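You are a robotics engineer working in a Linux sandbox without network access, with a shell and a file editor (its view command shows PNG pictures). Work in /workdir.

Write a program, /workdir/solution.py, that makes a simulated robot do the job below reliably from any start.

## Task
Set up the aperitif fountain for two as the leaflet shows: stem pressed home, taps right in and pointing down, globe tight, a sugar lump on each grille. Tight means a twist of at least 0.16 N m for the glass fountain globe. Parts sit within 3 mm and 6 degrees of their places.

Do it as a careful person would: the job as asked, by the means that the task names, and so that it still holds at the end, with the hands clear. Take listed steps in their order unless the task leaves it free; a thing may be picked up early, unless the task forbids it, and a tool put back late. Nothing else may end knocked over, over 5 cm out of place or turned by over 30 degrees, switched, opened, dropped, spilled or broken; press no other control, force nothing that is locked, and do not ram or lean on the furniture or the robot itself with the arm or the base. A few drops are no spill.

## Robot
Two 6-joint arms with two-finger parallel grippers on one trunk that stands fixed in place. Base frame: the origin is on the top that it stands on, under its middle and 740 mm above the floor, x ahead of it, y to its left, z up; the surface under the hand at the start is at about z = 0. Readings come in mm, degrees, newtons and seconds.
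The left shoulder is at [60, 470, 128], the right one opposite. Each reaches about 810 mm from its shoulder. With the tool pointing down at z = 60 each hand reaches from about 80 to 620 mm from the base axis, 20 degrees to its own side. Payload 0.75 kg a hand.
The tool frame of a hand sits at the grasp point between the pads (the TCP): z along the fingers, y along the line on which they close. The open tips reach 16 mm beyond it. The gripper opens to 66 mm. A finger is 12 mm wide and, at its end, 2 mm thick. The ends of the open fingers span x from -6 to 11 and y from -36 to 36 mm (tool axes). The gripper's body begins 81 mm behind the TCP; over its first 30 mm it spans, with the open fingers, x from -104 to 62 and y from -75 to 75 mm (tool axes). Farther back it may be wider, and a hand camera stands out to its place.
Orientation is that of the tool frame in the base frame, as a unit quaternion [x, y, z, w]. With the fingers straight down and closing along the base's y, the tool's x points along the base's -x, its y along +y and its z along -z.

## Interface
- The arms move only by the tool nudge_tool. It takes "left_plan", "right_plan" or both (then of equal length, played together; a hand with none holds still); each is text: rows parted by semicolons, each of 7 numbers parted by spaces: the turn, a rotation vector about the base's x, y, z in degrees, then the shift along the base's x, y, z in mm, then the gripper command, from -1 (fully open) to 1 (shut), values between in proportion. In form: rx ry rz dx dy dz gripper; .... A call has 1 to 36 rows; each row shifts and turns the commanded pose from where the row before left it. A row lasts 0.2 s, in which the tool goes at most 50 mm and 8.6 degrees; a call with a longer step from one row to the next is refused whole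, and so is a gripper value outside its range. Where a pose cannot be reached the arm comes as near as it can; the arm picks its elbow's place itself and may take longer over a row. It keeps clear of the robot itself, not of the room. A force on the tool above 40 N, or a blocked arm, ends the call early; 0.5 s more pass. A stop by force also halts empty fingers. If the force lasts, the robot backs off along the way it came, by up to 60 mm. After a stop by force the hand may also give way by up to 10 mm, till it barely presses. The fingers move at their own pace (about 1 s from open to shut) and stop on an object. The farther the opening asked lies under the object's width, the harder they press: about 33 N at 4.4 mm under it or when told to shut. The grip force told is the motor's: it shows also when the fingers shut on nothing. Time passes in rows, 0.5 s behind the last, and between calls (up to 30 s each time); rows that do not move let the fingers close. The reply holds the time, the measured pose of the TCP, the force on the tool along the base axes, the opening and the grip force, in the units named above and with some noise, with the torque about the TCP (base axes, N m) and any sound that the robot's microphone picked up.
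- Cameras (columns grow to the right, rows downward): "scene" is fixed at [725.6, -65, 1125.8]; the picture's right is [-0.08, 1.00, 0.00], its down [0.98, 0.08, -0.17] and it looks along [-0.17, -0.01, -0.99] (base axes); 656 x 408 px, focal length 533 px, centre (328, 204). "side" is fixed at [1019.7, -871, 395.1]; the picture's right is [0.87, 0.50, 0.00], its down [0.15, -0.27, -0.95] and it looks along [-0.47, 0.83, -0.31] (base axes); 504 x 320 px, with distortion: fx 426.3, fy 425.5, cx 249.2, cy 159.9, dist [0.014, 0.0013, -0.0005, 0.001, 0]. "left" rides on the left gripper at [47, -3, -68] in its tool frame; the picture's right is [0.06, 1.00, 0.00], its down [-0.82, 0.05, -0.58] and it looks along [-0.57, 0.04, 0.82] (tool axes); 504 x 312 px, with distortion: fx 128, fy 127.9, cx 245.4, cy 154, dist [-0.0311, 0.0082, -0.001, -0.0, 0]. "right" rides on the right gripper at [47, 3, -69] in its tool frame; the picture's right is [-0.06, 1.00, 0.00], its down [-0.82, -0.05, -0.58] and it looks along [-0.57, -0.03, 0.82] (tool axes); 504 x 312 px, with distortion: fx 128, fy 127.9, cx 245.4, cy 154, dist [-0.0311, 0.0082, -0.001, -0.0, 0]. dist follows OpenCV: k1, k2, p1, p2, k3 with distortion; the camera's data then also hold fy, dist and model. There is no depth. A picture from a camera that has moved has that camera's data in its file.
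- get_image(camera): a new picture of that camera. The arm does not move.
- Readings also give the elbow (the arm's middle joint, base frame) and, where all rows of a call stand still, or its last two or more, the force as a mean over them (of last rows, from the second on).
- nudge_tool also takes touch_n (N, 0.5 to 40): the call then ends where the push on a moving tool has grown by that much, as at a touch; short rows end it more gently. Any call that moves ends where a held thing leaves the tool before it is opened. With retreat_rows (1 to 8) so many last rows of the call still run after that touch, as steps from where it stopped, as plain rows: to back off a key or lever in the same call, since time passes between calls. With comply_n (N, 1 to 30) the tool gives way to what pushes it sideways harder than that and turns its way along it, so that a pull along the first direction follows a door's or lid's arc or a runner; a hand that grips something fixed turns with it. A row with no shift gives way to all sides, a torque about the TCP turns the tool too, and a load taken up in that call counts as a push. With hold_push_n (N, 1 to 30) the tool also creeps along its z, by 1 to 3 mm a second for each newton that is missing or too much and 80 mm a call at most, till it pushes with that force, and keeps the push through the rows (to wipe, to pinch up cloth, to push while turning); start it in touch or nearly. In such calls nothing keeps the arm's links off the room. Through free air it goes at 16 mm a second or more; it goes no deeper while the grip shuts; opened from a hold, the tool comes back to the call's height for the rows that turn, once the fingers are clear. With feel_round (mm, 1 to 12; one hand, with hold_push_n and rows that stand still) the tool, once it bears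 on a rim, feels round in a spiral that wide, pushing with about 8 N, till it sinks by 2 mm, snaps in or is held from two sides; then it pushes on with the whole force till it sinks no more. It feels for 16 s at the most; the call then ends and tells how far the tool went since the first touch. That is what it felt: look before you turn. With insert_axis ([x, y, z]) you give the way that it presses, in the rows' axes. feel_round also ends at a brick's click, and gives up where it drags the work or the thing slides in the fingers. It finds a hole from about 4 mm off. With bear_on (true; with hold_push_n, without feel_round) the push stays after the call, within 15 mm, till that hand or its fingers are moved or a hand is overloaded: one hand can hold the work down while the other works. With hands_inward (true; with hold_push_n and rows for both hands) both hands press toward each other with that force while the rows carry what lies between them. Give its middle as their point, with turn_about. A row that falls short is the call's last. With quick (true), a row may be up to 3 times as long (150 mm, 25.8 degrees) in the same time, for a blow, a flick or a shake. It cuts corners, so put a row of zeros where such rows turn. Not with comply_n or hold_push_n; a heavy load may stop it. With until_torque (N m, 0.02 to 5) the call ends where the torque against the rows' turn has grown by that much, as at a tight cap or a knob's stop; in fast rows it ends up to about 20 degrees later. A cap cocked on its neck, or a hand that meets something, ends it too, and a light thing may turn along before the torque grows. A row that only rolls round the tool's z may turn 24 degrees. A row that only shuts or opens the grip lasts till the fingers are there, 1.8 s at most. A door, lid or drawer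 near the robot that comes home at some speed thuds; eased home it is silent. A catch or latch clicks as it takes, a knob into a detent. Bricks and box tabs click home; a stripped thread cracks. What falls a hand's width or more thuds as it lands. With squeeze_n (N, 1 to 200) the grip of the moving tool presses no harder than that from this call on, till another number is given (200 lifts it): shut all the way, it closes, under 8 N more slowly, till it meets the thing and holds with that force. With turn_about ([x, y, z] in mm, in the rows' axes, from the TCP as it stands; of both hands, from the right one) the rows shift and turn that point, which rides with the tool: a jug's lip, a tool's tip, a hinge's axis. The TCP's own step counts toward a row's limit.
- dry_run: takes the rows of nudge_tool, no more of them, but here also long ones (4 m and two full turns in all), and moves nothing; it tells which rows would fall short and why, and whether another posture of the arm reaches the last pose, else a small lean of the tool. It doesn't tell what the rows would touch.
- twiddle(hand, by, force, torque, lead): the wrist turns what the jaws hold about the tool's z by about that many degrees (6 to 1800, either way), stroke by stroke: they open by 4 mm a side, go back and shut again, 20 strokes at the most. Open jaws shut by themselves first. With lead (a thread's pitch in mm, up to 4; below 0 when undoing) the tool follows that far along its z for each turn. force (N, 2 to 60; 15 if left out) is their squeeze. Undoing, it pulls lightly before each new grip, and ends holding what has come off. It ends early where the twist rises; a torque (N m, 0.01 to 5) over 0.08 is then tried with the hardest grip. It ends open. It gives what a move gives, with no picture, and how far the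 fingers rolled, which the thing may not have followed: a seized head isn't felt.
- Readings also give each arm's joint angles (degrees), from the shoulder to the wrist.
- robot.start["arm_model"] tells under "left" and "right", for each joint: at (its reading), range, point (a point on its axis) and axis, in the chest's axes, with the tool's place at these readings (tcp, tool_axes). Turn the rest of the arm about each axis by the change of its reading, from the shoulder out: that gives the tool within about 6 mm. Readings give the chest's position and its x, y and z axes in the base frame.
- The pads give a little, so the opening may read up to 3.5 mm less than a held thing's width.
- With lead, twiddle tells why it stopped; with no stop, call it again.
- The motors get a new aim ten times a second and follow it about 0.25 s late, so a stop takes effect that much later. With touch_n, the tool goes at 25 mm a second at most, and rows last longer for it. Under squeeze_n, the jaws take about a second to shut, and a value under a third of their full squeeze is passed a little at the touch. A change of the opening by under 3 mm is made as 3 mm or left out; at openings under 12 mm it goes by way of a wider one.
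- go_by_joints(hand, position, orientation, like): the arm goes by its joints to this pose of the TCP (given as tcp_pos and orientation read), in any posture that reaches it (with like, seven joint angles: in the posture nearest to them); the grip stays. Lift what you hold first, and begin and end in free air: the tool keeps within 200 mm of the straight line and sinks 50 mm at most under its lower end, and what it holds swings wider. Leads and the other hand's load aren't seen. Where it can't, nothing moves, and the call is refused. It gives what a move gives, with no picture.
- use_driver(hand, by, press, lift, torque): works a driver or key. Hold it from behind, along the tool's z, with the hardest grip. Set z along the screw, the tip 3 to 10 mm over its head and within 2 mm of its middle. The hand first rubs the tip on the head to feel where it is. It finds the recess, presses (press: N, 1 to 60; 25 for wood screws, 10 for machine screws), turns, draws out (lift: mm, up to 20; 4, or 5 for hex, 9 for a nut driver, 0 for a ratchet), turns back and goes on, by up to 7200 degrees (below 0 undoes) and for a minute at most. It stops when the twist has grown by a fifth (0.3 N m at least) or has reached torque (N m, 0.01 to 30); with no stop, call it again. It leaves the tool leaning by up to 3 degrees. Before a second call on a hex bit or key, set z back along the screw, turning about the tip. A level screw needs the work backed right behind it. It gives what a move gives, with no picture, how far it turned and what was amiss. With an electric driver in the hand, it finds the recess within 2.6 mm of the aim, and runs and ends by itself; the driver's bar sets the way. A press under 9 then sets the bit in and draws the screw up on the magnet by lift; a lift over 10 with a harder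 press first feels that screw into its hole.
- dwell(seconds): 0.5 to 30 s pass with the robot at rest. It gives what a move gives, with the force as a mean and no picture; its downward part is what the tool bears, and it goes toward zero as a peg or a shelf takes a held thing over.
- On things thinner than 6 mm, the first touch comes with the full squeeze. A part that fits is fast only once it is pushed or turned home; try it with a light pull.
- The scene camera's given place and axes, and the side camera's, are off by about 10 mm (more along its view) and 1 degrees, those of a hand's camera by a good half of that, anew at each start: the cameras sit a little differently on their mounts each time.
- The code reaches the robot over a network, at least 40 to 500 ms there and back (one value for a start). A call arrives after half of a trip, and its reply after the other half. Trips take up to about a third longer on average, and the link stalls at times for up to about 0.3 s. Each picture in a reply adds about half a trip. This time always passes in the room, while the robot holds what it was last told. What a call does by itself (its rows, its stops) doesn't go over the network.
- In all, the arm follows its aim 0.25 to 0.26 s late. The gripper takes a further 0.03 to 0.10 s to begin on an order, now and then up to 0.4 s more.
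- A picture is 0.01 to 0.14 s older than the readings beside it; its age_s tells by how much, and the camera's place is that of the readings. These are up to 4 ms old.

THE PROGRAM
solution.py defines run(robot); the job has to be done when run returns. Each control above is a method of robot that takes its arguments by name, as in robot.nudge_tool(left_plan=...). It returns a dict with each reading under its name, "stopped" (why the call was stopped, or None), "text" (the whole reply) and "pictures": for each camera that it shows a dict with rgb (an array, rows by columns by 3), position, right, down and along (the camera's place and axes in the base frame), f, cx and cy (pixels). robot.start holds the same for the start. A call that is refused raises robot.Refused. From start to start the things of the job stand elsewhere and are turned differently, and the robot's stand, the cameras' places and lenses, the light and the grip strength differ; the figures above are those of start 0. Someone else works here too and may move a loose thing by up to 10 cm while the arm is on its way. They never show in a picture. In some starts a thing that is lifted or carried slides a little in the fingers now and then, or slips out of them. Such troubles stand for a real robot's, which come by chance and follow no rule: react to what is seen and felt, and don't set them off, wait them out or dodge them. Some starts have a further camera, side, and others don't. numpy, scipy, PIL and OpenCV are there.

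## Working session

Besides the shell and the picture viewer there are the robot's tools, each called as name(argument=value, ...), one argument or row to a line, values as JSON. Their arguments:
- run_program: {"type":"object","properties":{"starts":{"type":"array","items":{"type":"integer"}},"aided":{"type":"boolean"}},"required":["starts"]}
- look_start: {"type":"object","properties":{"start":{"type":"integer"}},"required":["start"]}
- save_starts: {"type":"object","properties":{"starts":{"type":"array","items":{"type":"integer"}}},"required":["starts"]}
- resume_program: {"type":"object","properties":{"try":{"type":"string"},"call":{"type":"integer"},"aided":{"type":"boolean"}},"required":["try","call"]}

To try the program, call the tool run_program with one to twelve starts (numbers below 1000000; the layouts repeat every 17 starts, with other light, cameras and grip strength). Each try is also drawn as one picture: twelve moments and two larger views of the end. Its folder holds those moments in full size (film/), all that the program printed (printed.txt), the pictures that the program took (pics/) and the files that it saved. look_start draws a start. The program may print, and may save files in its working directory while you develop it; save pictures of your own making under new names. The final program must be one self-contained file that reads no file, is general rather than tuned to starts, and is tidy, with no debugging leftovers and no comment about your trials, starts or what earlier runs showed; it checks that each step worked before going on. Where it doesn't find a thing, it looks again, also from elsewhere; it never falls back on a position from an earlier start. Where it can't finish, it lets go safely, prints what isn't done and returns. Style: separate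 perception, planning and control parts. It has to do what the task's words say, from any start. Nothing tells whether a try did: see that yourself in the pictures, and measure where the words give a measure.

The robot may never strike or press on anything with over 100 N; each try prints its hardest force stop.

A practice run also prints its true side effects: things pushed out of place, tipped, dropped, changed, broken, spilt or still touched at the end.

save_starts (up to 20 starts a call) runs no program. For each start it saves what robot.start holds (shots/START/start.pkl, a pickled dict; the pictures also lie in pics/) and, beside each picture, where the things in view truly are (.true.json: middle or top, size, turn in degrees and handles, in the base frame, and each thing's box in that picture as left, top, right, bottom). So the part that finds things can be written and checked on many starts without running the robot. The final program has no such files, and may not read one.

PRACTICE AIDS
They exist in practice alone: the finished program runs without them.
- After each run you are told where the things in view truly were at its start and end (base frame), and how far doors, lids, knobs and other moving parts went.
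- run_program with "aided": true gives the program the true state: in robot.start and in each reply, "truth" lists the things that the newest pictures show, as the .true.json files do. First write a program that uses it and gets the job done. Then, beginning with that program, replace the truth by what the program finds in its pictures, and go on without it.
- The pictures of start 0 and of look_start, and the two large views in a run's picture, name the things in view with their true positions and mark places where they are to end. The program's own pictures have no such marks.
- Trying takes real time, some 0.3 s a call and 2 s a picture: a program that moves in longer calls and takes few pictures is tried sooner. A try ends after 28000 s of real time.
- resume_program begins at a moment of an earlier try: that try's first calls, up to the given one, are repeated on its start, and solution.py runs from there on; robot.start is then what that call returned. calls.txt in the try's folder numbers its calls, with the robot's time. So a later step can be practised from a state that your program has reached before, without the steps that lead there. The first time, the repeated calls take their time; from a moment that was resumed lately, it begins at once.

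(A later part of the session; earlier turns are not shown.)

```bash
cd /workdir && cat src/01_geometry.py src/02_arm.py src/03_shape.py
```

```text
"""Sets up the aperitif fountain in the order of its leaflet.

Stem, glasses, grilles, sugar lumps, taps, keys and globe are put on the plinth one after the
other. The file has four parts:

  models      the arms, the grippers and the parts, as geometry
  perception  finds the parts and keeps track of them and of the hands' true places
  planning    chooses grips, postures and paths that reach and that touch nothing
  control     moves the soft arms exactly, and does and checks the steps of the job

Lengths are in mm, angles in degrees unless a name says otherwise, poses are 4 x 4 matrices.
"""
import copy
import functools
import itertools

import cv2
import numpy as np
from scipy.spatial import ConvexHull
from scipy.spatial.distance import cdist
from scipy.spatial.transform import Rotation

# ======================================================================================
# Models
# ======================================================================================

X, Y, Z = np.eye(3)
RAD = np.pi / 180


def unit(v):
    v = np.asarray(v, float)
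    return v / np.maximum(np.linalg.norm(v, axis=-1, keepdims=True), 1e-12)


def norm(v):
    return np.linalg.norm(v, axis=-1)


def shift(v):
    """The pose, or poses, that shift by v."""
    v = np.asarray(v, float)
    pose = np.tile(np.eye(4), v.shape[:-1] + (1, 1))
    pose[..., :3, 3] = v
    return pose


def turn(axis, angle=1.0):
    """The pose, or poses, that turn about the origin by the rotation vector axis * angle."""
    vector = np.asarray(axis, float) * np.asarray(angle, float)[..., None]
    pose = shift(np.zeros_like(vector))
    matrices = Rotation.from_rotvec(vector.reshape(-1, 3), degrees=True).as_matrix()
    pose[..., :3, :3] = matrices.reshape(vector.shape + (3,))
    return pose


def turn_about(point, axis, angle=1.0):
    return shift(point) @ turn(axis, angle) @ shift(-np.asarray(point))


def frame(origin, z, x):
    """The pose at origin with that z axis, and its x axis as near to x as can be."""
    z = unit(z)
    y = unit(np.cross(z, x))
    pose = shift(np.broadcast_to(origin, y.shape))
    pose[..., :3, 0], pose[..., :3, 1], pose[..., :3, 2] = np.cross(y, z), y, z
    return pose


def inverse(pose):
    return np.linalg.inv(pose)


def place(pose):
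    return pose[..., :3, 3]


def apply(pose, points):
    """Points moved by a pose; with many poses, all points by each of them."""
    points = np.asarray(points, float)
    if points.ndim == 1:
        return pose[..., :3, :3] @ points + place(pose)
    return points @ np.swapaxes(pose[..., :3, :3], -1, -2) + place(pose)[..., None, :]


def rotation_vector(pose):
    matrices = pose[..., :3, :3]
    vectors = Rotation.from_matrix(matrices.reshape(-1, 3, 3)).as_rotvec(degrees=True)
    return vectors.reshape(matrices.shape[:-1])


def difference(a, b):
    """The shift and the turn, in outer axes, that lead from pose b to pose a."""
    return np.concatenate([place(a) - place(b), rotation_vector(a @ inverse(b))], -1)


def nudged(pose, step):
    """The pose shifted by step[:3] and turned about its own origin by step[3:], in outer axes."""
    step = np.asarray(step, float)
    moved = turn(step[..., 3:]) @ pose
    moved[..., :3, 3] = place(pose) + step[..., :3]
    return moved


def distance(a, b):
    """How far two poses are apart, in mm and in degrees."""
    d = difference(a, b)
    return norm(d[..., :3]), norm(d[..., 3:])


def angle_between(a, b):
    return np.arccos(np.clip((unit(a) * unit(b)).sum(-1), -1, 1)) / RAD


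def heading(v):
    return np.arctan2(v[..., 1], v[..., 0]) / RAD


def twists(pose):
    """The motions of space (as speed at the origin and spin) of the six steps of nudged."""
    return np.block([[np.eye(3), np.cross(place(pose), np.eye(3)).T * RAD],
                     [np.zeros((3, 3)), np.eye(3) * RAD]])


def carried(pose):
    """The matrix that takes motions of space from the axes of a pose to the outer axes."""
    r = pose[:3, :3]
    return np.block([[r, np.cross(place(pose), r.T).T], [np.zeros((3, 3)), r]])


class Arm:
    """The six joints of one arm: waist, shoulder, elbow, forearm roll, wrist pitch, wrist roll."""

    def __init__(self, start, hand):
        model = start["arm_model"][hand]
        used = [i for i, axis in enumerate(model["axis"]) if norm(axis) > 0]
        points = np.array(model["point"])[used] + start["chest position"]
        tcp = np.add(model["tcp"], start["chest position"])
        self.hand = hand
        self.sense = np.sign(model["axis"][0][2])
        self.limits = np.array(model["range"])[used]
        self.shoulder = points[1]
        self.upper, self.fore = norm(points[2] - points[1]), norm(points[4] - points[2])
        self.tool = norm(tcp - points[4])
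        self.bend = angle_between(points[2] - points[1], Z) - model["at"][used[1]]

    def links(self, q):
        """The poses of the six links, each on its joint's axis, and of the TCP."""
        q = np.moveaxis(np.asarray(q, float), -1, 0)
        waist = shift(self.shoulder) @ turn(Z, self.sense * q[0])
        upper = waist @ turn(Y, q[1] + self.bend)
        elbow = upper @ shift(Z * self.upper) @ turn(Y, q[2] - self.bend)
        fore = elbow @ shift(Z * self.fore) @ turn(Z, self.sense * q[3])
        wrist = fore @ turn(Y, q[4])
        hand = wrist @ turn(Z, self.sense * q[5])
        return waist, upper, elbow, fore, wrist, hand, hand @ shift(Z * self.tool)

    def tcp(self, q):
        return self.links(q)[-1]

    def joint_twists(self, q):
        """The motion of space for one degree of each joint, as columns."""
        axes = (self.sense * Z, Y, Y, self.sense * Z, Y, self.sense * Z)
        spins = np.array([link[:3, :3] @ axis for link, axis in zip(self.links(q), axes)])
        origins = np.array([place(link) for link in self.links(q)[:6]])
        return np.hstack([np.cross(origins, spins), spins]).T * RAD

    def solve(self, poses):
        """Both postures (wrist bent down, wrist bent up) for each pose; NaN where there is none."""
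        wrist = place(poses) - poses[..., :3, 2] * self.tool - self.shoulder
        span = norm(wrist)
        reached = span < self.upper + self.fore
        slope = angle_between(wrist, Z)

        def corner(near, far):
            return np.arccos(np.clip((near ** 2 + span ** 2 - far ** 2) / (2 * near * span), -1, 1)) / RAD

        waist = heading(wrist)
        shoulder = slope - corner(self.upper, self.fore) - self.bend
        forearm = slope + corner(self.fore, self.upper)
        m = np.swapaxes(turn(Z, waist) @ turn(Y, forearm), -1, -2) @ poses
        postures = []
        for side in (1, -1):
            pitch = side * np.arccos(np.clip(m[..., 2, 2], -1, 1)) / RAD
            roll = np.arctan2(side * m[..., 1, 2], side * m[..., 0, 2]) / RAD
            spin = np.arctan2(side * m[..., 2, 1], -side * m[..., 2, 0]) / RAD
            q = np.stack([self.sense * waist, shoulder, forearm - shoulder,
                          self.sense * roll, pitch, self.sense * spin], -1)
            inside = reached & np.all((q > self.limits[:, 0]) & (q < self.limits[:, 1]), -1)
            postures.append(np.where(inside[..., None], q, np.nan))
        return np.stack(postures)

    def nearest(self, poses, like):
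        """For each pose the posture that is nearest to like."""
        both = self.solve(poses)
        apart = np.nan_to_num(np.abs(both - like).sum(-1), nan=np.inf)
        return np.where((apart[0] <= apart[1])[..., None], both[0], both[1])


def along(a, b, step):
    """Points spread evenly between a and b, without the ends."""
    count = sample_count(norm(np.subtract(b, a)), step)
    return np.add(a, np.outer((np.arange(count) + 0.5) / count, np.subtract(b, a)))


def sample_count(length, step):
    return max(1, int(round(length / step)))


def rectangle(length, width):
    return np.array([[1, 1], [-1, 1], [-1, -1], [1, -1]]) * [length / 2, width / 2]


def circle(radius, count):
    angles = (np.arange(count) + 0.5) * 2 * np.pi / count
    return radius * np.stack([np.cos(angles), np.sin(angles), np.zeros(count)], 1)


class Shape:
    """A rigid body as sharp edges and turned surfaces (to see it) and convex solids (to touch it)."""

    FACETS = 12

    def __init__(self, step, shade=0, faint=6.0):
        self.step = step
        self.shade = shade                  # -1: darker than what lies behind it, 1: brighter
        self.faint = faint                  # the contrast of an edge that is half trusted
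        self.rims = np.zeros((0, 4, 3))     # point, tangent and the normals of both faces
        self.limbs = np.zeros((0, 3, 3))    # centre, axis and (radius, normal outward, normal along)
        self.planes = np.zeros((0, self.FACETS + 2, 4))
        self.opaque = np.zeros(0, bool)
        self.corners = []

    def edge(self, a, b, normal_a, normal_b, at=np.eye(4)):
        rows = [[p, unit(np.subtract(b, a)), unit(normal_a), unit(normal_b)] for p in along(a, b, self.step)]
        return self._add_rims(np.array(rows), at)

    def solid(self, corners, at=np.eye(4), opaque=True):
        """Adds the convex hull of some corners."""
        corners = apply(at, corners)
        planes = ConvexHull(corners).equations
        planes = planes[np.unique(planes.round(3), axis=0, return_index=True)[1]]
        width = max(len(planes), self.planes.shape[1])
        self.planes = np.concatenate([self.planes[:, np.arange(width) % self.planes.shape[1]],
                                      planes[None, np.arange(width) % len(planes)]])
        self.opaque = np.append(self.opaque, opaque)
        self.corners.append(corners)
        return self

    def prism(self, outline, low, high, at=np.eye(4)):
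        """Adds an upright prism over a convex outline that runs anticlockwise."""
        ring = np.column_stack([outline, np.zeros(len(outline))])
        following = np.roll(ring, -1, 0)
        walls = unit(np.cross(following - ring, Z))
        for a, b, wall, before in zip(ring, following, walls, np.roll(walls, 1, 0)):
            self.edge(a + low * Z, b + low * Z, wall, -Z, at).edge(a + high * Z, b + high * Z, wall, Z, at)
            if angle_between(wall, before) > 40:
                self.edge(a + low * Z, a + high * Z, wall, before, at)
        return self.solid(np.vstack([ring + low * Z, ring + high * Z]), at)

    def box(self, length, width, low, high, at=np.eye(4)):
        return self.prism(rectangle(length, width), low, high, at)

    def mouth(self, outline, at):
        """Adds the rim of a hole in a face; at is the hole's middle with z out of the face."""
        ring = np.column_stack([np.asarray(outline)[:, :2], np.zeros(len(outline))])
        for a, b in zip(ring, np.roll(ring, -1, 0)):
            self.edge(a, b, Z, Z, at)
        return self

    def turned(self, profile, at=np.eye(4), opaque=True):
        """Adds a body of revolution about z; the profile of (radius, z) runs up its outside."""
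        profile = np.array(profile, float)
        runs = np.diff(profile, axis=0)
        normals = unit(np.stack([runs[:, 1], -runs[:, 0]], 1))
        for (radius, z), a, b in zip(profile[1:], normals, normals[1:]):
            out = circle(1, max(10, sample_count(2 * np.pi * radius, self.step)))
            faces = [out * n[0] + Z * n[1] for n in (a, b)]
            self._add_rims(np.stack([out * radius + Z * z, np.cross(Z, out), *faces], 1), at)
        for a, b, normal in zip(profile, profile[1:], normals):
            if normal[0] > 0.01:
                rows = [[apply(at, Z * z), at[:3, 2], [radius, *normal]] for radius, z in along(a, b, self.step)]
                self.limbs = np.concatenate([self.limbs, rows])
                self.solid(np.vstack([circle(r, self.FACETS) + Z * z for r, z in (a, b)]), at, opaque)
        return self

    def _add_rims(self, rows, at):
        rows = rows @ at[:3, :3].T
        rows[:, 0] += place(at)
        self.rims = np.concatenate([self.rims, rows])
        return self

    def finish(self):
        corners = np.vstack(self.corners)
        self.middle = (corners.min(0) + corners.max(0)) / 2
        self.radius = norm(corners - self.middle).max()
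        self.hull = corners[ConvexHull(corners).vertices]
        return self

    def clearance(self, points):
        """How far points in the shape's own axes lie outside it; never too much."""
        flat = points.reshape(-1, 3)
        heights = flat @ self.planes[..., :3].reshape(-1, 3).T + self.planes[..., 3].ravel()
        return heights.reshape(len(flat), *self.planes.shape[:2]).max(2).min(1).reshape(points.shape[:-1])

    def hides(self, eye, points, slack=0.35):
        """Which points, in the shape's own axes, it hides from the eye."""
        planes = self.planes[self.opaque]
        if not len(planes) or not len(points):
            return np.zeros(len(points), bool)
        start = planes[..., :3] @ eye + planes[..., 3] + slack
        rate = ((points - eye) @ planes[..., :3].reshape(-1, 3).T).reshape(-1, *start.shape)
        crossing = -start / np.where(np.abs(rate) < 1e-9, 1e-9, rate)
        enter = np.where(rate <= -1e-9, crossing, 0).max(2)
        leave = np.where(rate > -1e-9, crossing, 1).min(2)
        return (enter < leave).any(1)

    def outline(self, eye):
        """The edges seen from an eye in the shape's own axes: points, tangents, outward directions.

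        The outward direction is zero for an edge that is not on the contour; a blunt edge shows only there.
        """
        point, tangent, face_a, face_b = np.moveaxis(self.rims, 1, 0)
        view = unit(eye - point)
        facing = np.stack([(face_a * view).sum(1), (face_b * view).sum(1)])
        outward = np.where(facing.min(0)[:, None] < 0.05, face_a + face_b, 0)
        blunt = (1e-6 < norm(face_a - face_b)) & (norm(face_a - face_b) < 0.55)
        shown = np.where(blunt, facing[0] * facing[1] < 0, facing.max(0) > 0.05)
        rows = [np.stack([point, tangent, outward], 1)[shown]]
        centre, axis, (radius, across, lengthwise) = self.limbs[:, 0], self.limbs[:, 1], self.limbs[:, 2].T[..., None]
        height = ((eye - centre) * axis).sum(1, keepdims=True)
        radial = eye - centre - axis * height
        cosine = (radius - lengthwise * height / across) / np.maximum(norm(radial), 1e-6)[:, None]
        sine = np.sqrt(np.maximum(1 - cosine ** 2, 0))
        for side in (1, -1):
            out = unit(radial) * cosine + np.cross(axis, unit(radial)) * side * sine
            limb = [centre + out * radius, axis * across - out * lengthwise, out * across + axis * lengthwise]
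            rows.append(np.stack(limb, 1)[np.abs(cosine[:, 0]) < 0.97])
        rows = np.concatenate(rows)
        return np.moveaxis(rows[~self.hides(eye, rows[:, 0])], 1, 0)
```

```bash
cd /workdir && cat src/04_parts.py src/04_parts2.py src/05_picture.py
```

```text
def finger_shape(side):
    """One finger, with the origin on the tool's axis moved out by half of the opening."""
    def p(x, y, z):
        return np.array([x, side * y, z])

    shape, inner = Shape(1.0, shade=-1), -side * Y
    shape.edge(p(-2.4, 0, 16), p(-27.8, 7, -55), inner, -X)
    shape.edge(p(7.4, 2.1, 16), p(18.4, 25.7, -38), X, Z - inner)
    shape.edge(p(-2.4, 0, 16), p(7.4, 0, 16), inner, Z)
    shape.edge(p(-19.5, 7.7, -65), p(-19.5, 7.7, -78), inner, -X)
    shape.edge(p(0.7, 1.9, -3.3), p(-18.3, 7.3, -55.4), inner, inner)
    shape.edge(p(15.9, 7.3, -55.4), p(-18.3, 7.3, -55.4), inner, inner)
    spokes = np.array([[np.cos(a), 0, np.sin(a)] for a in np.linspace(-60, 20, 12) * RAD])
    bulge = p(16.1, 26.7, -49) + 10.27 * spokes
    for a, b, spoke in zip(bulge, bulge[1:], spokes):
        shape.edge(a, b, spoke, -inner)
    blade = [p(-2.4, 0, 16), p(7.4, 0, 16), p(-2.4, 2.1, 16), p(7.4, 2.1, 16),
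             p(17.5, 5.4, -38), p(18.4, 25.7, -38), p(-27.8, 7, -55), p(-24, 26.7, -55), p(16, 7, -55)]
    root = [p(x, y, z) for y in (7.7, 26.7) for x, z in ((22, -41), (26.4, -49), (20, -81), (-19.5, -81), (-19.5, -50))]
    return shape.solid(blade).solid(root).finish()


FINGERS = {side: finger_shape(side) for side in (1, -1)}

EYE = np.array([47, 0, -68])    # about where the camera sits, in the tool's axes

# Balls that cover the gripper and one finger (y from the pad outward): x, y, z, radius, margin.
GRIPPER_BALLS = np.array([[0, y, -92, 20, 7] for y in (-62, -37, -12, 12, 37, 62)] + [
    [-82, 0, -104, 28, 7], [-50, 0, -112, 22, 7], [52, 0, -76, 14, 6], [35, 0, -88, 11, 6],
    [0, 0, -125, 32, 8], [0, 0, -160, 30, 8], [0, 0, -200, 36, 10]], float)
FINGER_BALLS = np.array([
    [-0.4, 1.2, 14, 2, 0.8], [5.4, 1.2, 14, 2, 0.8], [-1, 2, 10, 3, 0.8], [5, 2, 10, 3, 0.8],
    [-2, 3.2, 5, 4, 0.8], [5.5, 3.2, 5, 4, 0.8], [-4, 5.8, -3, 5.2, 1], [6, 5.8, -3, 5.2, 1],
    [-6, 9.5, -15, 7.5, 1.5], [6.5, 9.5, -15, 7.5, 1.5], [-9, 13.5, -30, 10, 2], [7, 13.5, -30, 10, 2],
    [-16, 17, -49, 12, 3], [0, 17, -49, 12, 3], [15, 17, -49, 12, 3], [-9, 17, -69, 13, 3], [9, 17, -69, 13, 3]])


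def gripper_balls(gap):
    fingers = [(FINGER_BALLS + [0, gap / 2, 0, 0, 0]) * [1, side, 1, 1, 1] for side in (1, -1)]
    return np.vstack([GRIPPER_BALLS, *fingers])


def arm_balls(arm, joints, at_tool):
    """Centres, radii and margins of balls that cover an arm, and of those given in its tool's axes."""
    links = arm.links(joints)
    upper = np.outer(np.linspace(0.3, 1, 6), Z * arm.upper)
    fore = np.outer(np.linspace(0.15, 0.87, 7), Z * arm.fore)
    centres = [apply(links[1], upper), apply(links[2], fore), apply(links[-1], at_tool[:, :3])]
    return (np.concatenate(centres, -2), np.concatenate([[45] * 6, [34] * 7, at_tool[:, 3]]),
            np.concatenate([[15] * 13, at_tool[:, 4]]))


class Balls:
    """Balls in the room, which can be in the way like a shape."""

    def __init__(self, centres, radii):
        self.centres, self.radii = centres, radii
        self.middle = centres.mean(0)
        self.radius = (norm(centres - self.middle) + radii).max()

    def clearance(self, points):
        return (cdist(points, self.centres) - self.radii).min(1)

    def hides(self, eye, points, slack=0.0):
        rays, centres = points - eye, self.centres - eye
        reach, lengths = rays @ centres.T, (rays * rays).sum(1)[:, None]
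        share = np.clip(reach / lengths, 0, 1)
        return ((centres * centres).sum(1) - 2 * share * reach + share ** 2 * lengths < (self.radii - slack) ** 2).any(1)


class Kind:
    """A kind of thing: its shape, how it can lie, where it can be pinched, and its symmetry."""

    def __init__(self, name, shape, least_match=0.45, ups=(), pinches=(), alike=(np.eye(4),)):
        self.name, self.shape, self.least_match = name, shape.finish(), least_match
        self.ups = ups              # its own directions that may point up when it lies about
        self.pinches = pinches      # middle, closing axis, width and cost
        self.alike = np.array(alike)
        middles = [corners.mean(0) for corners in shape.corners]
        self.balls = np.array([[*m, norm(corners - m).max(), 0] for m, corners in zip(middles, shape.corners)])


def rounded(length, width, radii):
    """A rectangle with round corners of one radius at +x and another at -x."""
    outline = []
    for quarter, corner in enumerate(rectangle(2, 2)):
        radius, angles = radii[int(corner[0] < 0)], (quarter + np.linspace(0, 1, 7)) * np.pi / 2
        outline.extend(corner * [length / 2 - radius, width / 2 - radius] + radius * np.stack([np.cos(angles), np.sin(angles)], 1))
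    return np.array(outline)


SLAB, SOCKET_TOP, RING_X, BOARD_TOP = 19.5, 38.0, 70.0, 8.0


def plinth_shape():
    shape = Shape(2.0).prism(rounded(250, 120, (45, 29)), 0, SLAB).box(33.8, 27.4, SLAB, SOCKET_TOP)
    shape.mouth(rectangle(21, 15), shift(Z * SOCKET_TOP))
    for side in (1, -1):
        shape.turned([(0, SLAB), (28.8, SLAB), (28.1, 24.4), (0, 24.4)], shift(X * side * RING_X))
        shape.mouth(circle(25.1, 40), shift([side * RING_X, 0, 24.4]))
    return shape


def board_shape():
    return Shape(4.0).box(290, 270, 0, BOARD_TOP)


def leaflet_shape():
    """The leaning card, from the middle of its lower edge; x points out of its face."""
    shape = Shape(8.0).box(4, 420, 0, 297, turn(Y, -27) @ shift(-2 * X))
    return shape.solid([(x, y, z) for y in (-210, 210) for x, z in ((-5, 0), (-140, 262), (-195, 0))], opaque=False)


PLINTH = Kind("plinth", plinth_shape())
BOARD = Kind("board", board_shape())
LEAFLET = Kind("leaflet", leaflet_shape())
# ======================================================================================
# Perception
# ======================================================================================

SIDES = ("left", "right")


def read_tcp(reply, side):
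    pose = shift(reply[side + "_tcp_pos"])
    pose[:3, :3] = Rotation.from_quat(reply[side + "_orientation"]).as_matrix()
    return pose


def camera_pose(data):
    return frame(data["position"], data["along"], data["right"])


class Picture:
    """One picture with its lens, and the edges in it."""

    ORIENTATIONS = 8

    def __init__(self, camera, data):
        self.camera = camera
        self.rgb = np.asarray(data["rgb"], np.float32)
        self.size = np.array(self.rgb.shape[1::-1])
        self.focal = np.array([data["f"], data.get("fy", data["f"])])
        self.centre = np.array([data["cx"], data["cy"]]) - 0.5
        self.lens = np.asarray(data.get("dist", np.zeros(5)), float)
        self.pose = camera_pose(data)
        self.smooth = cv2.GaussianBlur(self.rgb, (0, 0), 0.6)
        self._responses = {}

    def pixels(self, points):
        """Where points given in the camera's axes appear; far outside for those behind it."""
        depth = np.maximum(points[..., 2], 1e-3)
        x, y = np.clip(points[..., 0] / depth, -4, 4), np.clip(points[..., 1] / depth, -4, 4)
        k1, k2, p1, p2, _ = self.lens
        r2 = x * x + y * y
        bent = 1 + r2 * (k1 + k2 * r2)
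        u = x * bent + 2 * p1 * x * y + p2 * (r2 + 2 * x * x)
        v = y * bent + 2 * p2 * x * y + p1 * (r2 + 2 * y * y)
        return np.stack([u, v], -1) * self.focal + self.centre

    def project(self, points):
        return self.pixels(apply(inverse(self.pose), points))

    def rays(self, pixels):
        """The directions, in outer axes, in which pixels look."""
        pixels = np.asarray(pixels, float)
        flat = (pixels - self.centre) / self.focal
        ones = np.ones(flat.shape[:-1] + (1,))
        for _ in range(6):
            flat = flat + 0.9 * (pixels - self.pixels(np.concatenate([flat, ones], -1))) / self.focal
        return unit(np.concatenate([flat, ones], -1)) @ self.pose[:3, :3].T

    def on_plane(self, pixels, z):
        rays = self.rays(pixels)
        return place(self.pose) + rays * ((z - self.pose[2, 3]) / np.minimum(rays[..., 2:], -1e-3))

    def inside(self, pixels, margin=3):
        return np.all((pixels > margin) & (pixels < self.size - 1 - margin), -1)

    def sample(self, image, pixels):
        """An image's values at pixels of any shape."""
        flat = pixels.reshape(-1, 2).astype(np.float32)
        grid = np.resize(flat, (len(flat) // 512 + 1, 512, 2))
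        values = cv2.remap(image, grid, None, cv2.INTER_LINEAR, borderMode=cv2.BORDER_REPLICATE)
        return values.reshape(-1, *image.shape[2:])[:len(flat)].reshape(pixels.shape[:-1] + image.shape[2:])

    def edges_across(self, pixels, normals, shades, reach, count=4):
        """The strongest edges across each pixel: their offsets along its normal, and their strengths.

        Where shade is 1 only edges count that get darker along the normal, where -1 brighter.
        """
        steps = np.arange(-reach - 1, reach + 1.01, 0.5)
        sideways = np.stack([-normals[:, 1], normals[:, 0]], 1)
        line = pixels[:, None] + steps[:, None] * normals[:, None]
        before, middle, after = (self.sample(self.smooth, line + s * sideways[:, None]) for s in (-1, 0, 1))
        profile = (before + middle + after) / 3
        change = profile[:, 2:] - profile[:, :-2]
        slope = np.where(change.sum(2) * shades[:, None] > 0, 0, norm(change))
        askew = norm(after - before)[:, 1:-1] / 2
        left, peak, right = slope[:, :-2], slope[:, 1:-1], slope[:, 2:]
        strength = np.where((peak >= left) & (peak > right), peak - 1.2 * askew[:, 1:-1], 0)
        offsets = steps[2:-2] + 0.25 * (right - left) / np.maximum(2 * peak - left - right, 1e-3)
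        best = np.argsort(-strength, 1)[:, :count]
        return np.take_along_axis(offsets, best, 1), np.maximum(np.take_along_axis(strength, best, 1), 0)

    def tints(self):
        """Two maps that do not depend on brightness: warmth (wood 1, board -1, grey 0) and greenness."""
        rgb = cv2.GaussianBlur(self.rgb, (0, 0), 0.8) + 1
        shares = (rgb / rgb.sum(2, keepdims=True))[::2, ::2].reshape(-1, 3)
        redness, lit = shares[:, 0] - shares[:, 2], rgb[::2, ::2].max(2).ravel() > 70
        wood, blue = (np.median(np.vstack([shares[lit & chosen], [usual] * 60]), 0) for chosen, usual in (
            (redness > 0.13, (0.45, 0.33, 0.22)), (redness < -0.09, (0.24, 0.34, 0.42))))
        mix = rgb @ np.linalg.inv([wood, blue, unit(np.cross(blue, wood))])
        total = np.maximum(mix[..., 0] + mix[..., 1], 1)
        return ((mix[..., 0] - mix[..., 1]) / total).astype(np.float32), (mix[..., 2] / total).astype(np.float32)

    def standout(self):
        """How surely each pixel shows something other than table or board, from 0 to 1."""
        warmth, green = self.tints
        return cv2.GaussianBlur(np.clip(np.maximum((0.8 - np.abs(warmth)) / 0.4, (green - 0.006) / 0.012), 0, 1), (0, 0), 1)

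    def response(self, spread):
        """For each orientation and pixel, how sure it is that such an edge lies within spread of it."""
        if spread not in self._responses:
            if spread == 0:
                dx, dy = (cv2.Sobel(self.smooth, cv2.CV_32F, *order, scale=0.125) for order in ((1, 0), (0, 1)))
                angles = np.arange(self.ORIENTATIONS) * np.pi / self.ORIENTATIONS
                slopes = np.stack([norm(dx * np.cos(a) + dy * np.sin(a)) for a in angles]).astype(np.float32)
                clear = np.maximum(slopes - 1.5 * np.roll(slopes, self.ORIENTATIONS // 2, 0) - 1.5, 0)
                maps = clear / (clear + 6)
            else:
                disc = cv2.getStructuringElement(cv2.MORPH_ELLIPSE, (2 * spread + 1,) * 2)
                maps = np.stack([cv2.GaussianBlur(cv2.dilate(m, disc), (0, 0), 0.6 * spread) for m in self.response(0)])
            maps[:, [0, -1]] = maps[:, :, [0, -1]] = maps.mean()
            self._responses[spread] = maps
        return self._responses[spread]

    def respond(self, pixels, normals, spread):
        """The response at pixels to edges with those normals."""
        bins = np.round(heading(normals) / 180 * self.ORIENTATIONS).astype(int) % self.ORIENTATIONS
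        u, v = np.moveaxis(np.clip(pixels + 0.5, 0, self.size - 1).astype(int), -1, 0)
        return self.response(spread)[bins, v, u]


class Edges:
    """The edges that a body should show in a picture, and those found near them."""

    def __init__(self, picture, shape, pose, blockers=(), spacing=2.0):
        eye = place(picture.pose)
        self.picture = picture
        local, tangents, outward = shape.outline(apply(inverse(pose), eye))
        points, tangents, outward = apply(pose, local), tangents @ pose[:3, :3].T, outward @ pose[:3, :3].T
        tangents *= np.where((np.cross(points - eye, tangents) * outward).sum(1) < 0, -1, 1)[:, None]
        pixels = picture.project(points)
        runs = (picture.project(points + 0.1 * tangents) - pixels) / 0.1
        lengths = norm(runs) * shape.step
        keep = picture.inside(pixels) & (np.cumsum(np.minimum(lengths / spacing, 1)) % 1 < lengths / spacing)
        for other, at in blockers:
            middle = apply(at, other.middle) - eye
            rays = points - eye
            nearest = rays * np.clip(rays @ middle / (rays * rays).sum(1), 0, 1)[:, None]
            test = keep & (norm(nearest - middle) < other.radius)
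            keep[test] = ~other.hides(apply(inverse(at), eye), apply(inverse(at), points[test]), slack=0.1)
        self.local, self.pixels, self.contours = local[keep], pixels[keep], outward[keep].any(1)
        self.normals = unit(runs[keep] @ [[0, 1], [-1, 0]])
        self.shades = shape.shade * self.contours
        self.count, self.faint = keep.sum(), shape.faint

    def search(self, reach):
        self.offsets, self.strengths = self.picture.edges_across(self.pixels, self.normals, self.shades, reach)
        return self

    def across(self, points):
        return ((self.picture.project(points) - self.pixels) * self.normals).sum(-1)

    def rows(self, pose):
        """How far each edge moves across itself, in pixels, with the body's motion."""
        points = apply(pose, self.local)
        probes = self.across(points + 0.05 * np.eye(4, 3)[:, None])
        pull = (probes[:3] - probes[3]).T / 0.05
        return np.hstack([pull, np.cross(points, pull)])

    def measure(self, pose, width):
        """Residuals in pixels, their weights, and their change with the body's motion."""
        misses = self.offsets - self.across(apply(pose, self.local))[:, None]
        trust = self.strengths ** 2 / (self.strengths ** 2 + self.faint ** 2)
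        merit = trust * np.sqrt(self.strengths) * np.exp(-0.5 * (misses / width) ** 2)
        rows, best = np.arange(self.count), merit.argmax(1)
        residuals = misses[rows, best]
        weights = trust[rows, best] / (1 + (residuals / width) ** 2) ** 2 * np.where(self.contours, 1, 0.6)
        return residuals, weights, self.rows(pose)

    def match(self, pose):
        """The share of the edges that are found where the pose puts them."""
        return self.measure(pose, 1.2)[1].sum() / np.where(self.contours, 1, 0.6).sum()
```

```bash
cd /workdir && cat src/06_belief.py src/07_search.py src/08_room.py
```

```text
class Belief:
    """The joint uncertainty of everything that is estimated: an extended Kalman filter."""

    SIZE = 180

    def __init__(self):
        self.error = np.zeros(self.SIZE)
        self.covariance = np.zeros((self.SIZE, self.SIZE))
        self.members = []

    def claim(self, member, sigma):
        first = self.members[-1].slot.stop if self.members else 0
        self.members.append(member)
        member.slot = slice(first, first + len(sigma))
        self.forget(member.slot, np.diag(np.square(sigma)))

    def forget(self, slot, covariance):
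        self.covariance[slot], self.covariance[:, slot] = 0, 0
        self.covariance[slot, slot] = covariance

    def propose(self, link, information, pull):
        """Tries the error that best explains a measured motion; link takes errors to that motion."""
        cross = self.covariance @ link.T
        gain = np.linalg.inv(np.eye(len(link)) + information @ link @ cross)
        self.error = cross @ gain @ (pull + information @ link @ self.error)

    def accept(self, link, information):
        cross = self.covariance @ link.T
        self.covariance -= cross @ np.linalg.solve(np.eye(len(link)) + information @ link @ cross, information) @ cross.T
        self.covariance = (self.covariance + self.covariance.T) / 2
        for member in self.members:
            member.absorb(self.error[member.slot])
        self.discard()

    def discard(self):
        self.error = np.zeros(self.SIZE)


class Frame:
    """A pose that is estimated, relative to a parent or to the room."""

    def __init__(self, belief, local, sigma, parent=None):
        self.belief, self.local, self.parent = belief, local, parent
        belief.claim(self, sigma)

    def absorb(self, error):
        self.local = nudged(self.local, error) if error.any() else self.local

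    def pose(self):
        error = self.belief.error[self.slot]
        local = nudged(self.local, error) if error.any() else self.local
        return self.parent.pose() @ local if self.parent else local

    def motion(self):
        """The motion of space with which it moves for each error of the belief, as columns."""
        if not self.parent:
            columns, outer = np.zeros((6, self.belief.SIZE)), np.eye(4)
        else:
            columns, outer = self.parent.motion(), self.parent.pose()
        columns[:, self.slot] += carried(outer) @ twists(self.local)
        return columns

    def _spread(self, sigma, axes):
        """The covariance of steps of that size in some axes, which are given in the room."""
        if axes is None:
            return np.diag(np.square(sigma))
        inner = inverse(self.parent.pose()) @ axes if self.parent else axes
        steps = np.linalg.solve(twists(self.local), carried(inner) @ twists(np.eye(4))) * sigma
        return steps @ steps.T

    def reset(self, parent, pose, sigma, axes=None):
        """Puts it at a pose in the room, from now on carried by that parent."""
        self.parent = parent
        self.local = inverse(parent.pose()) @ pose if parent else pose
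        self.belief.forget(self.slot, self._spread(sigma, axes))

    def loosen(self, sigma, axes=None):
        self.belief.covariance[self.slot, self.slot] += self._spread(sigma, axes)

    def doubt(self, other, point):
        """How uncertain the place of a point on it is, seen from another frame."""
        link = self.motion() - other.motion()
        link = link[:3] + np.cross(link[3:].T, point).T
        return np.sqrt(np.trace(link @ self.belief.covariance @ link.T))


class Linkage:
    """The true place of an arm's end: each joint is read with an offset, and the arm stands shifted."""

    def __init__(self, belief, arm):
        self.belief, self.arm = belief, arm
        self.values = np.zeros(9)
        self.joints, self.rest = np.zeros(6), np.eye(4)
        belief.claim(self, [0.7, 0.7, 0.7, 3, 3, 3, 9, 9, 5])

    @property
    def offsets(self):
        return (self.values + self.belief.error[self.slot])[:6]

    @property
    def stand(self):
        return shift((self.values + self.belief.error[self.slot])[6:])

    def absorb(self, error):
        self.values = self.values + error

    def read(self, joints, tcp):
        self.joints, self.rest = joints, inverse(self.arm.tcp(joints)) @ tcp

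    def pose(self):
        return self.stand @ self.arm.tcp(self.joints + self.offsets) @ self.rest

    def motion(self):
        columns = np.zeros((6, self.belief.SIZE))
        columns[:, self.slot] = np.hstack([carried(self.stand) @ self.arm.joint_twists(self.joints + self.offsets),
                                           np.eye(6)[:, :3]])
        return columns


class Tool(Frame):
    """The true TCP. It wanders a little about the end of its linkage as the arm moves."""

    WANDER = np.array([0.9, 0.9, 0.9, 0.2, 0.2, 0.2])
    OPEN = 66.0

    def __init__(self, belief, arm):
        super().__init__(belief, np.eye(4), self.WANDER, Linkage(belief, arm))
        self.gap = self.OPEN

    def read(self, joints, tcp, gap):
        kept = np.exp(-np.abs(joints - self.parent.joints).sum() / 60)
        self.local = nudged(np.eye(4), kept * difference(self.local, np.eye(4)))
        self.belief.covariance[self.slot] *= kept
        self.belief.covariance[:, self.slot] *= kept
        self.loosen(self.WANDER * np.sqrt(1 - kept ** 2))
        self.parent.read(joints, tcp)
        self.gap = gap

    def fingers(self):
        return [(shape, self.pose() @ shift(Y * side * self.gap / 2)) for side, shape in FINGERS.items()]


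class Body(Frame):
    """A thing in the room."""

    def __init__(self, belief, kind, pose, sigma):
        super().__init__(belief, pose, sigma)
        self.kind, self.shape = kind, kind.shape
        self.known = True       # false while it has to be looked for
        self.match = None       # the share of its edges that the last picture showed where expected

    def middle(self):
        return apply(self.pose(), self.shape.middle)


def edge_information(residuals, weights, rows, contours, most=40, noise=0.45, swelling=0.3):
    """What edges tell about a motion, as information matrix and pull.

    Edges next to each other share their errors, so no more than some of them count; and the
    whole contour may look swollen or shrunk by blur.
    """
    weights = weights * min(1, most / max(weights.sum(), 1e-6)) / noise ** 2
    rows = np.column_stack([rows, contours])
    information, pull = rows.T @ (rows * weights[:, None]), rows.T @ (weights * residuals)
    share = information[:-1, -1] / (information[-1, -1] + swelling ** -2)
    return information[:-1, :-1] - np.outer(share, information[-1, :-1]), pull[:-1] - share * pull[-1]


def cross_entropy(score, size, spreads, count=300):
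    """The best point of a score over standard normal variables, sought with ever sharper responses."""
    random = np.random.default_rng(0)
    mean, covariance = np.zeros(size), np.eye(size) * 1.5
    for spread in spreads:
        samples = random.multivariate_normal(mean, covariance, count)
        samples[0] = mean
        elite = samples[np.argsort(-score(samples, spread))[:count // 12]]
        mean, covariance = elite.mean(0), np.cov(elite.T) * 1.3 + np.eye(size) * 2e-4
    return mean


def sight(body, camera, picture, blockers):
    """Fits a body's edges in a picture and lets the belief learn from it if they match.

    Gives the share of the edges that match, or None if too little of the body is in view.
    """
    belief = body.belief
    picture.pose = camera.pose()
    edges = Edges(picture, body.shape, body.pose(), blockers)
    if edges.count < 14:
        return None
    link = body.motion() - camera.motion()
    values, vectors = np.linalg.eigh(link @ belief.covariance @ link.T)
    root = vectors * np.sqrt(np.maximum(values, 1e-14))
    blur = np.sqrt(np.mean(np.square(edges.rows(body.pose()) @ root).sum(1)))
    if blur > 1.6:
        centre = shift(body.middle())
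        steps = np.linalg.solve(twists(centre), root)
        thinned = slice(None, None, 1 + edges.count // 120)
        points, normals = apply(inverse(centre) @ body.pose(), edges.local[thinned]), edges.normals[thinned]

        def score(samples, spread):
            pixels = picture.pixels(apply(inverse(picture.pose) @ nudged(centre, samples @ steps.T), points))
            return picture.respond(pixels, normals, spread).mean(1) - 0.003 * np.square(samples).sum(1)

        best = cross_entropy(score, 6, [s for s in (6, 6, 4, 4, 2, 2, 1, 1) if s < 1.3 * blur])
        belief.error = belief.covariance @ link.T @ np.linalg.lstsq(root.T, best, rcond=None)[0]
    for reach, width in ((5, 2.2), (3, 1.2), (2, 0.8))[int(blur < 0.8):]:
        picture.pose = camera.pose()
        edges = Edges(picture, body.shape, body.pose(), blockers)
        if edges.count < 10:
            belief.discard()
            return None
        edges.search(reach)
        for _ in range(2):
            information, pull = edge_information(*edges.measure(body.pose(), width), edges.contours)
            belief.propose(link, information, pull)
            picture.pose = camera.pose()
    match = edges.match(body.pose())
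    surprise = norm(np.linalg.lstsq(root, link @ belief.error, rcond=None)[0])
    if match > body.kind.least_match and surprise < 6.5:
        belief.accept(link, information)
    else:
        belief.discard()
        match = min(match, body.kind.least_match)
    picture.pose = camera.pose()
    return match


def lying_poses(kind, step):
    """Ways in which a thing can lie with its middle over the origin, on the plane z = 0."""
    poses = []
    for up in kind.ups:
        upright = inverse(frame(np.zeros(3), up, X if abs(unit(up)[0]) < 0.7 else Z)) @ shift(-kind.shape.middle)
        upright = shift(-Z * apply(upright, kind.shape.hull)[:, 2].min()) @ upright
        same = angle_between(kind.alike[:, :3, :3] @ up, up) < 1
        poses.extend(turn(Z, np.arange(0, 360 / same.sum(), step if same.sum() < 5 else 360)) @ upright)
    return poses


def fitness(edges, pixels, spread):
    """How well edges at those pixels agree with the picture's edges and with what stands out in it."""
    picture, rim = edges.picture, edges.contours
    inner, outer = (picture.sample(picture.standout, pixels[..., rim, :] + s * edges.normals[rim]) for s in (-1.5, 2))
    return picture.respond(pixels, edges.normals, spread).mean(-1) + (inner - outer).sum(-1) / max(rim.sum(), 1)


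def polish(kind, pose, views):
    """Fits a pose to the edges in several views: pairs of a picture and what may hide things in it.

    Gives the pose, its covariance, the share of edges that match, and a score to compare fits by.
    """
    middle, first = shift(kind.shape.middle), pose
    prior = np.diag(np.array([6, 6, 5, 14, 14, 14.0]) ** -2)
    for reach, width in ((6, 3), (4, 2), (3, 1.2), (2, 0.8)):
        seen = [Edges(picture, kind.shape, pose, blockers) for picture, blockers in views]
        seen = [edges.search(reach) for edges in seen if edges.count > 5]
        for _ in range(2):
            information, pull = prior.copy(), -prior @ difference(pose @ middle, first @ middle)
            for edges in seen:
                residuals, weights, rows = edges.measure(pose, width)
                more = edge_information(residuals, weights, rows @ twists(pose @ middle), edges.contours)
                information, pull = information + more[0], pull + more[1]
            pose = nudged(pose @ middle, np.linalg.solve(information, pull)) @ inverse(middle)
    if not seen:
        return pose, np.linalg.inv(information), 0, 0
    shares = unit([edges.count for edges in seen]) ** 2
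    match = shares @ [edges.match(pose) for edges in seen]
    score = shares @ [fitness(edges, edges.picture.project(apply(pose, edges.local)), 0) for edges in seen]
    return pose, np.linalg.inv(information), match, match + score / 2


def search_pose(kind, spot, views, reach=9):
    """The best fit of a thing that lies near a spot on what bears it."""
    steps = np.arange(-reach, reach + 1, 3)
    shifts = spot + np.array(list(itertools.product(steps, steps, (-3, 3, 9))))
    guesses = []
    for pose in lying_poses(kind, 8 if kind.shape.radius > 60 else 15):
        scores = np.zeros(len(shifts))
        for picture, blockers in views:
            edges = Edges(picture, kind.shape, shift(spot) @ pose, blockers, spacing=3)
            if edges.count > 5:
                scores += fitness(edges, picture.project(apply(pose, edges.local) + shifts[:, None]), 1)
        guesses.append((scores.max(), shift(shifts[scores.argmax()]) @ pose))
    chosen = []
    for _, pose in sorted(guesses, key=lambda guess: -guess[0]):
        if len(chosen) < 8 and all(distance(pose @ kind.alike, other)[1].min() > 20 for other in chosen):
            chosen.append(pose)
    return max((polish(kind, pose, views) for pose in chosen), key=lambda fit: fit[3])


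class Room:
    """What is known of the hands, the cameras and the things on the table."""

    def __init__(self, start):
        self.belief = Belief()
        self.tools = {side: Tool(self.belief, Arm(start, side)) for side in SIDES}
        self.cameras = {"scene": Frame(self.belief, camera_pose(start["pictures"]["scene"]), [10, 10, 16, 1, 1, 1])}
        self.mounts = {side: inverse(read_tcp(start, side)) @ camera_pose(start["pictures"][side]) for side in SIDES}
        for side, tool in self.tools.items():
            self.cameras[side] = Frame(self.belief, self.mounts[side], [6, 6, 6, 0.5, 0.5, 0.5], tool)
        self.jaws = Body(self.belief, Kind("finger", FINGERS[1]), np.eye(4), np.zeros(6))
        self.bodies, self.clutter = [], []
        self.read(start)

    def read(self, reply):
        for side, tool in self.tools.items():
            joints, tcp = np.delete(reply[side + "_joint angles"], 2), read_tcp(reply, side)
            finer = tool.parent.arm.nearest(tcp, joints)
            if np.abs(finer - joints).max() < 0.25:
                joints = (joints + finer) / 2
            tool.read(joints, tcp, reply[side + "_finger_gap"])

    def read_camera(self, camera, data):
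        """A hand's picture tells where that hand has crept to since the last readings."""
        if camera in SIDES:
            linkage = self.tools[camera].parent
            linkage.read(linkage.joints, camera_pose(data) @ inverse(self.mounts[camera]))

    def add(self, kind, pose, sigma):
        self.bodies.append(Body(self.belief, kind, pose, sigma))
        return self.bodies[-1]

    def arm_as_balls(self, side, at_tool):
        linkage = self.tools[side].parent
        centres, radii, _ = arm_balls(linkage.arm, linkage.joints + linkage.offsets, at_tool)
        return Balls(apply(linkage.stand, centres), radii), np.eye(4)

    def blockers(self, camera, but=None):
        """All that may hide something from a camera."""
        found = [(body.shape, body.pose()) for body in self.bodies if body is not but and body.known]
        for side, tool in self.tools.items():
            found += tool.fingers() + ([] if side == camera else [self.arm_as_balls(side, GRIPPER_BALLS)])
        return found

    def calibrate_mount(self, picture):
        """Finds where a hand's camera sits, from the dark fingers in its picture."""
        tool, camera = self.tools[picture.camera], self.cameras[picture.camera]
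        dark = 1 / (1 + np.exp((picture.rgb.max(2) - 85) / 10))
        for size, spreads in ((4, (8, 8, 5, 5, 3, 3, 2, 2)), (1.6, (3, 3, 2, 2))):
            picture.pose = camera.pose()
            seen = [(Edges(picture, shape, pose, spacing=5), pose) for shape, pose in tool.fingers()]
            points = np.vstack([apply(pose, edges.local[edges.contours]) for edges, pose in seen])
            normals = np.vstack([edges.normals[edges.contours] for edges, _ in seen])

            def score(samples, spread):
                pixels = picture.project(points - size * samples[:, None])
                blurred = cv2.GaussianBlur(dark, (0, 0), spread)
                inner, outer = (picture.sample(blurred, pixels + normals * spread * s) for s in (-1.2, 1.2))
                return (inner - outer).mean(1)

            camera.reset(tool, shift(size * cross_entropy(score, 3, spreads)) @ picture.pose, [1.5] * 3 + [0.45] * 3)
        matches = []
        for shape, pose in tool.fingers() * 2:
            self.jaws.shape = shape
            self.jaws.reset(tool, pose, [0.15] * 3 + [0.1] * 3)
            matches.append(sight(self.jaws, camera, picture, []) or 0)
        return min(matches[2:]) > self.jaws.kind.least_match

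    def see(self, picture, bodies=None):
        """Learns from a picture, beginning with the largest things in it."""
        camera = self.cameras[picture.camera]
        picture.pose = camera.pose()

        def looming(body):
            return body.shape.radius / norm(body.middle() - place(picture.pose))

        bodies = [body for body in bodies or self.bodies if body.known and body.kind is not LEAFLET]
        for body in sorted(bodies, key=lambda b: (b.kind not in (PLINTH, BOARD), -looming(b))):
            body.match = None
            if looming(body) * picture.focal[0] > 6:
                body.match = sight(body, camera, picture, self.blockers(picture.camera, body))
```

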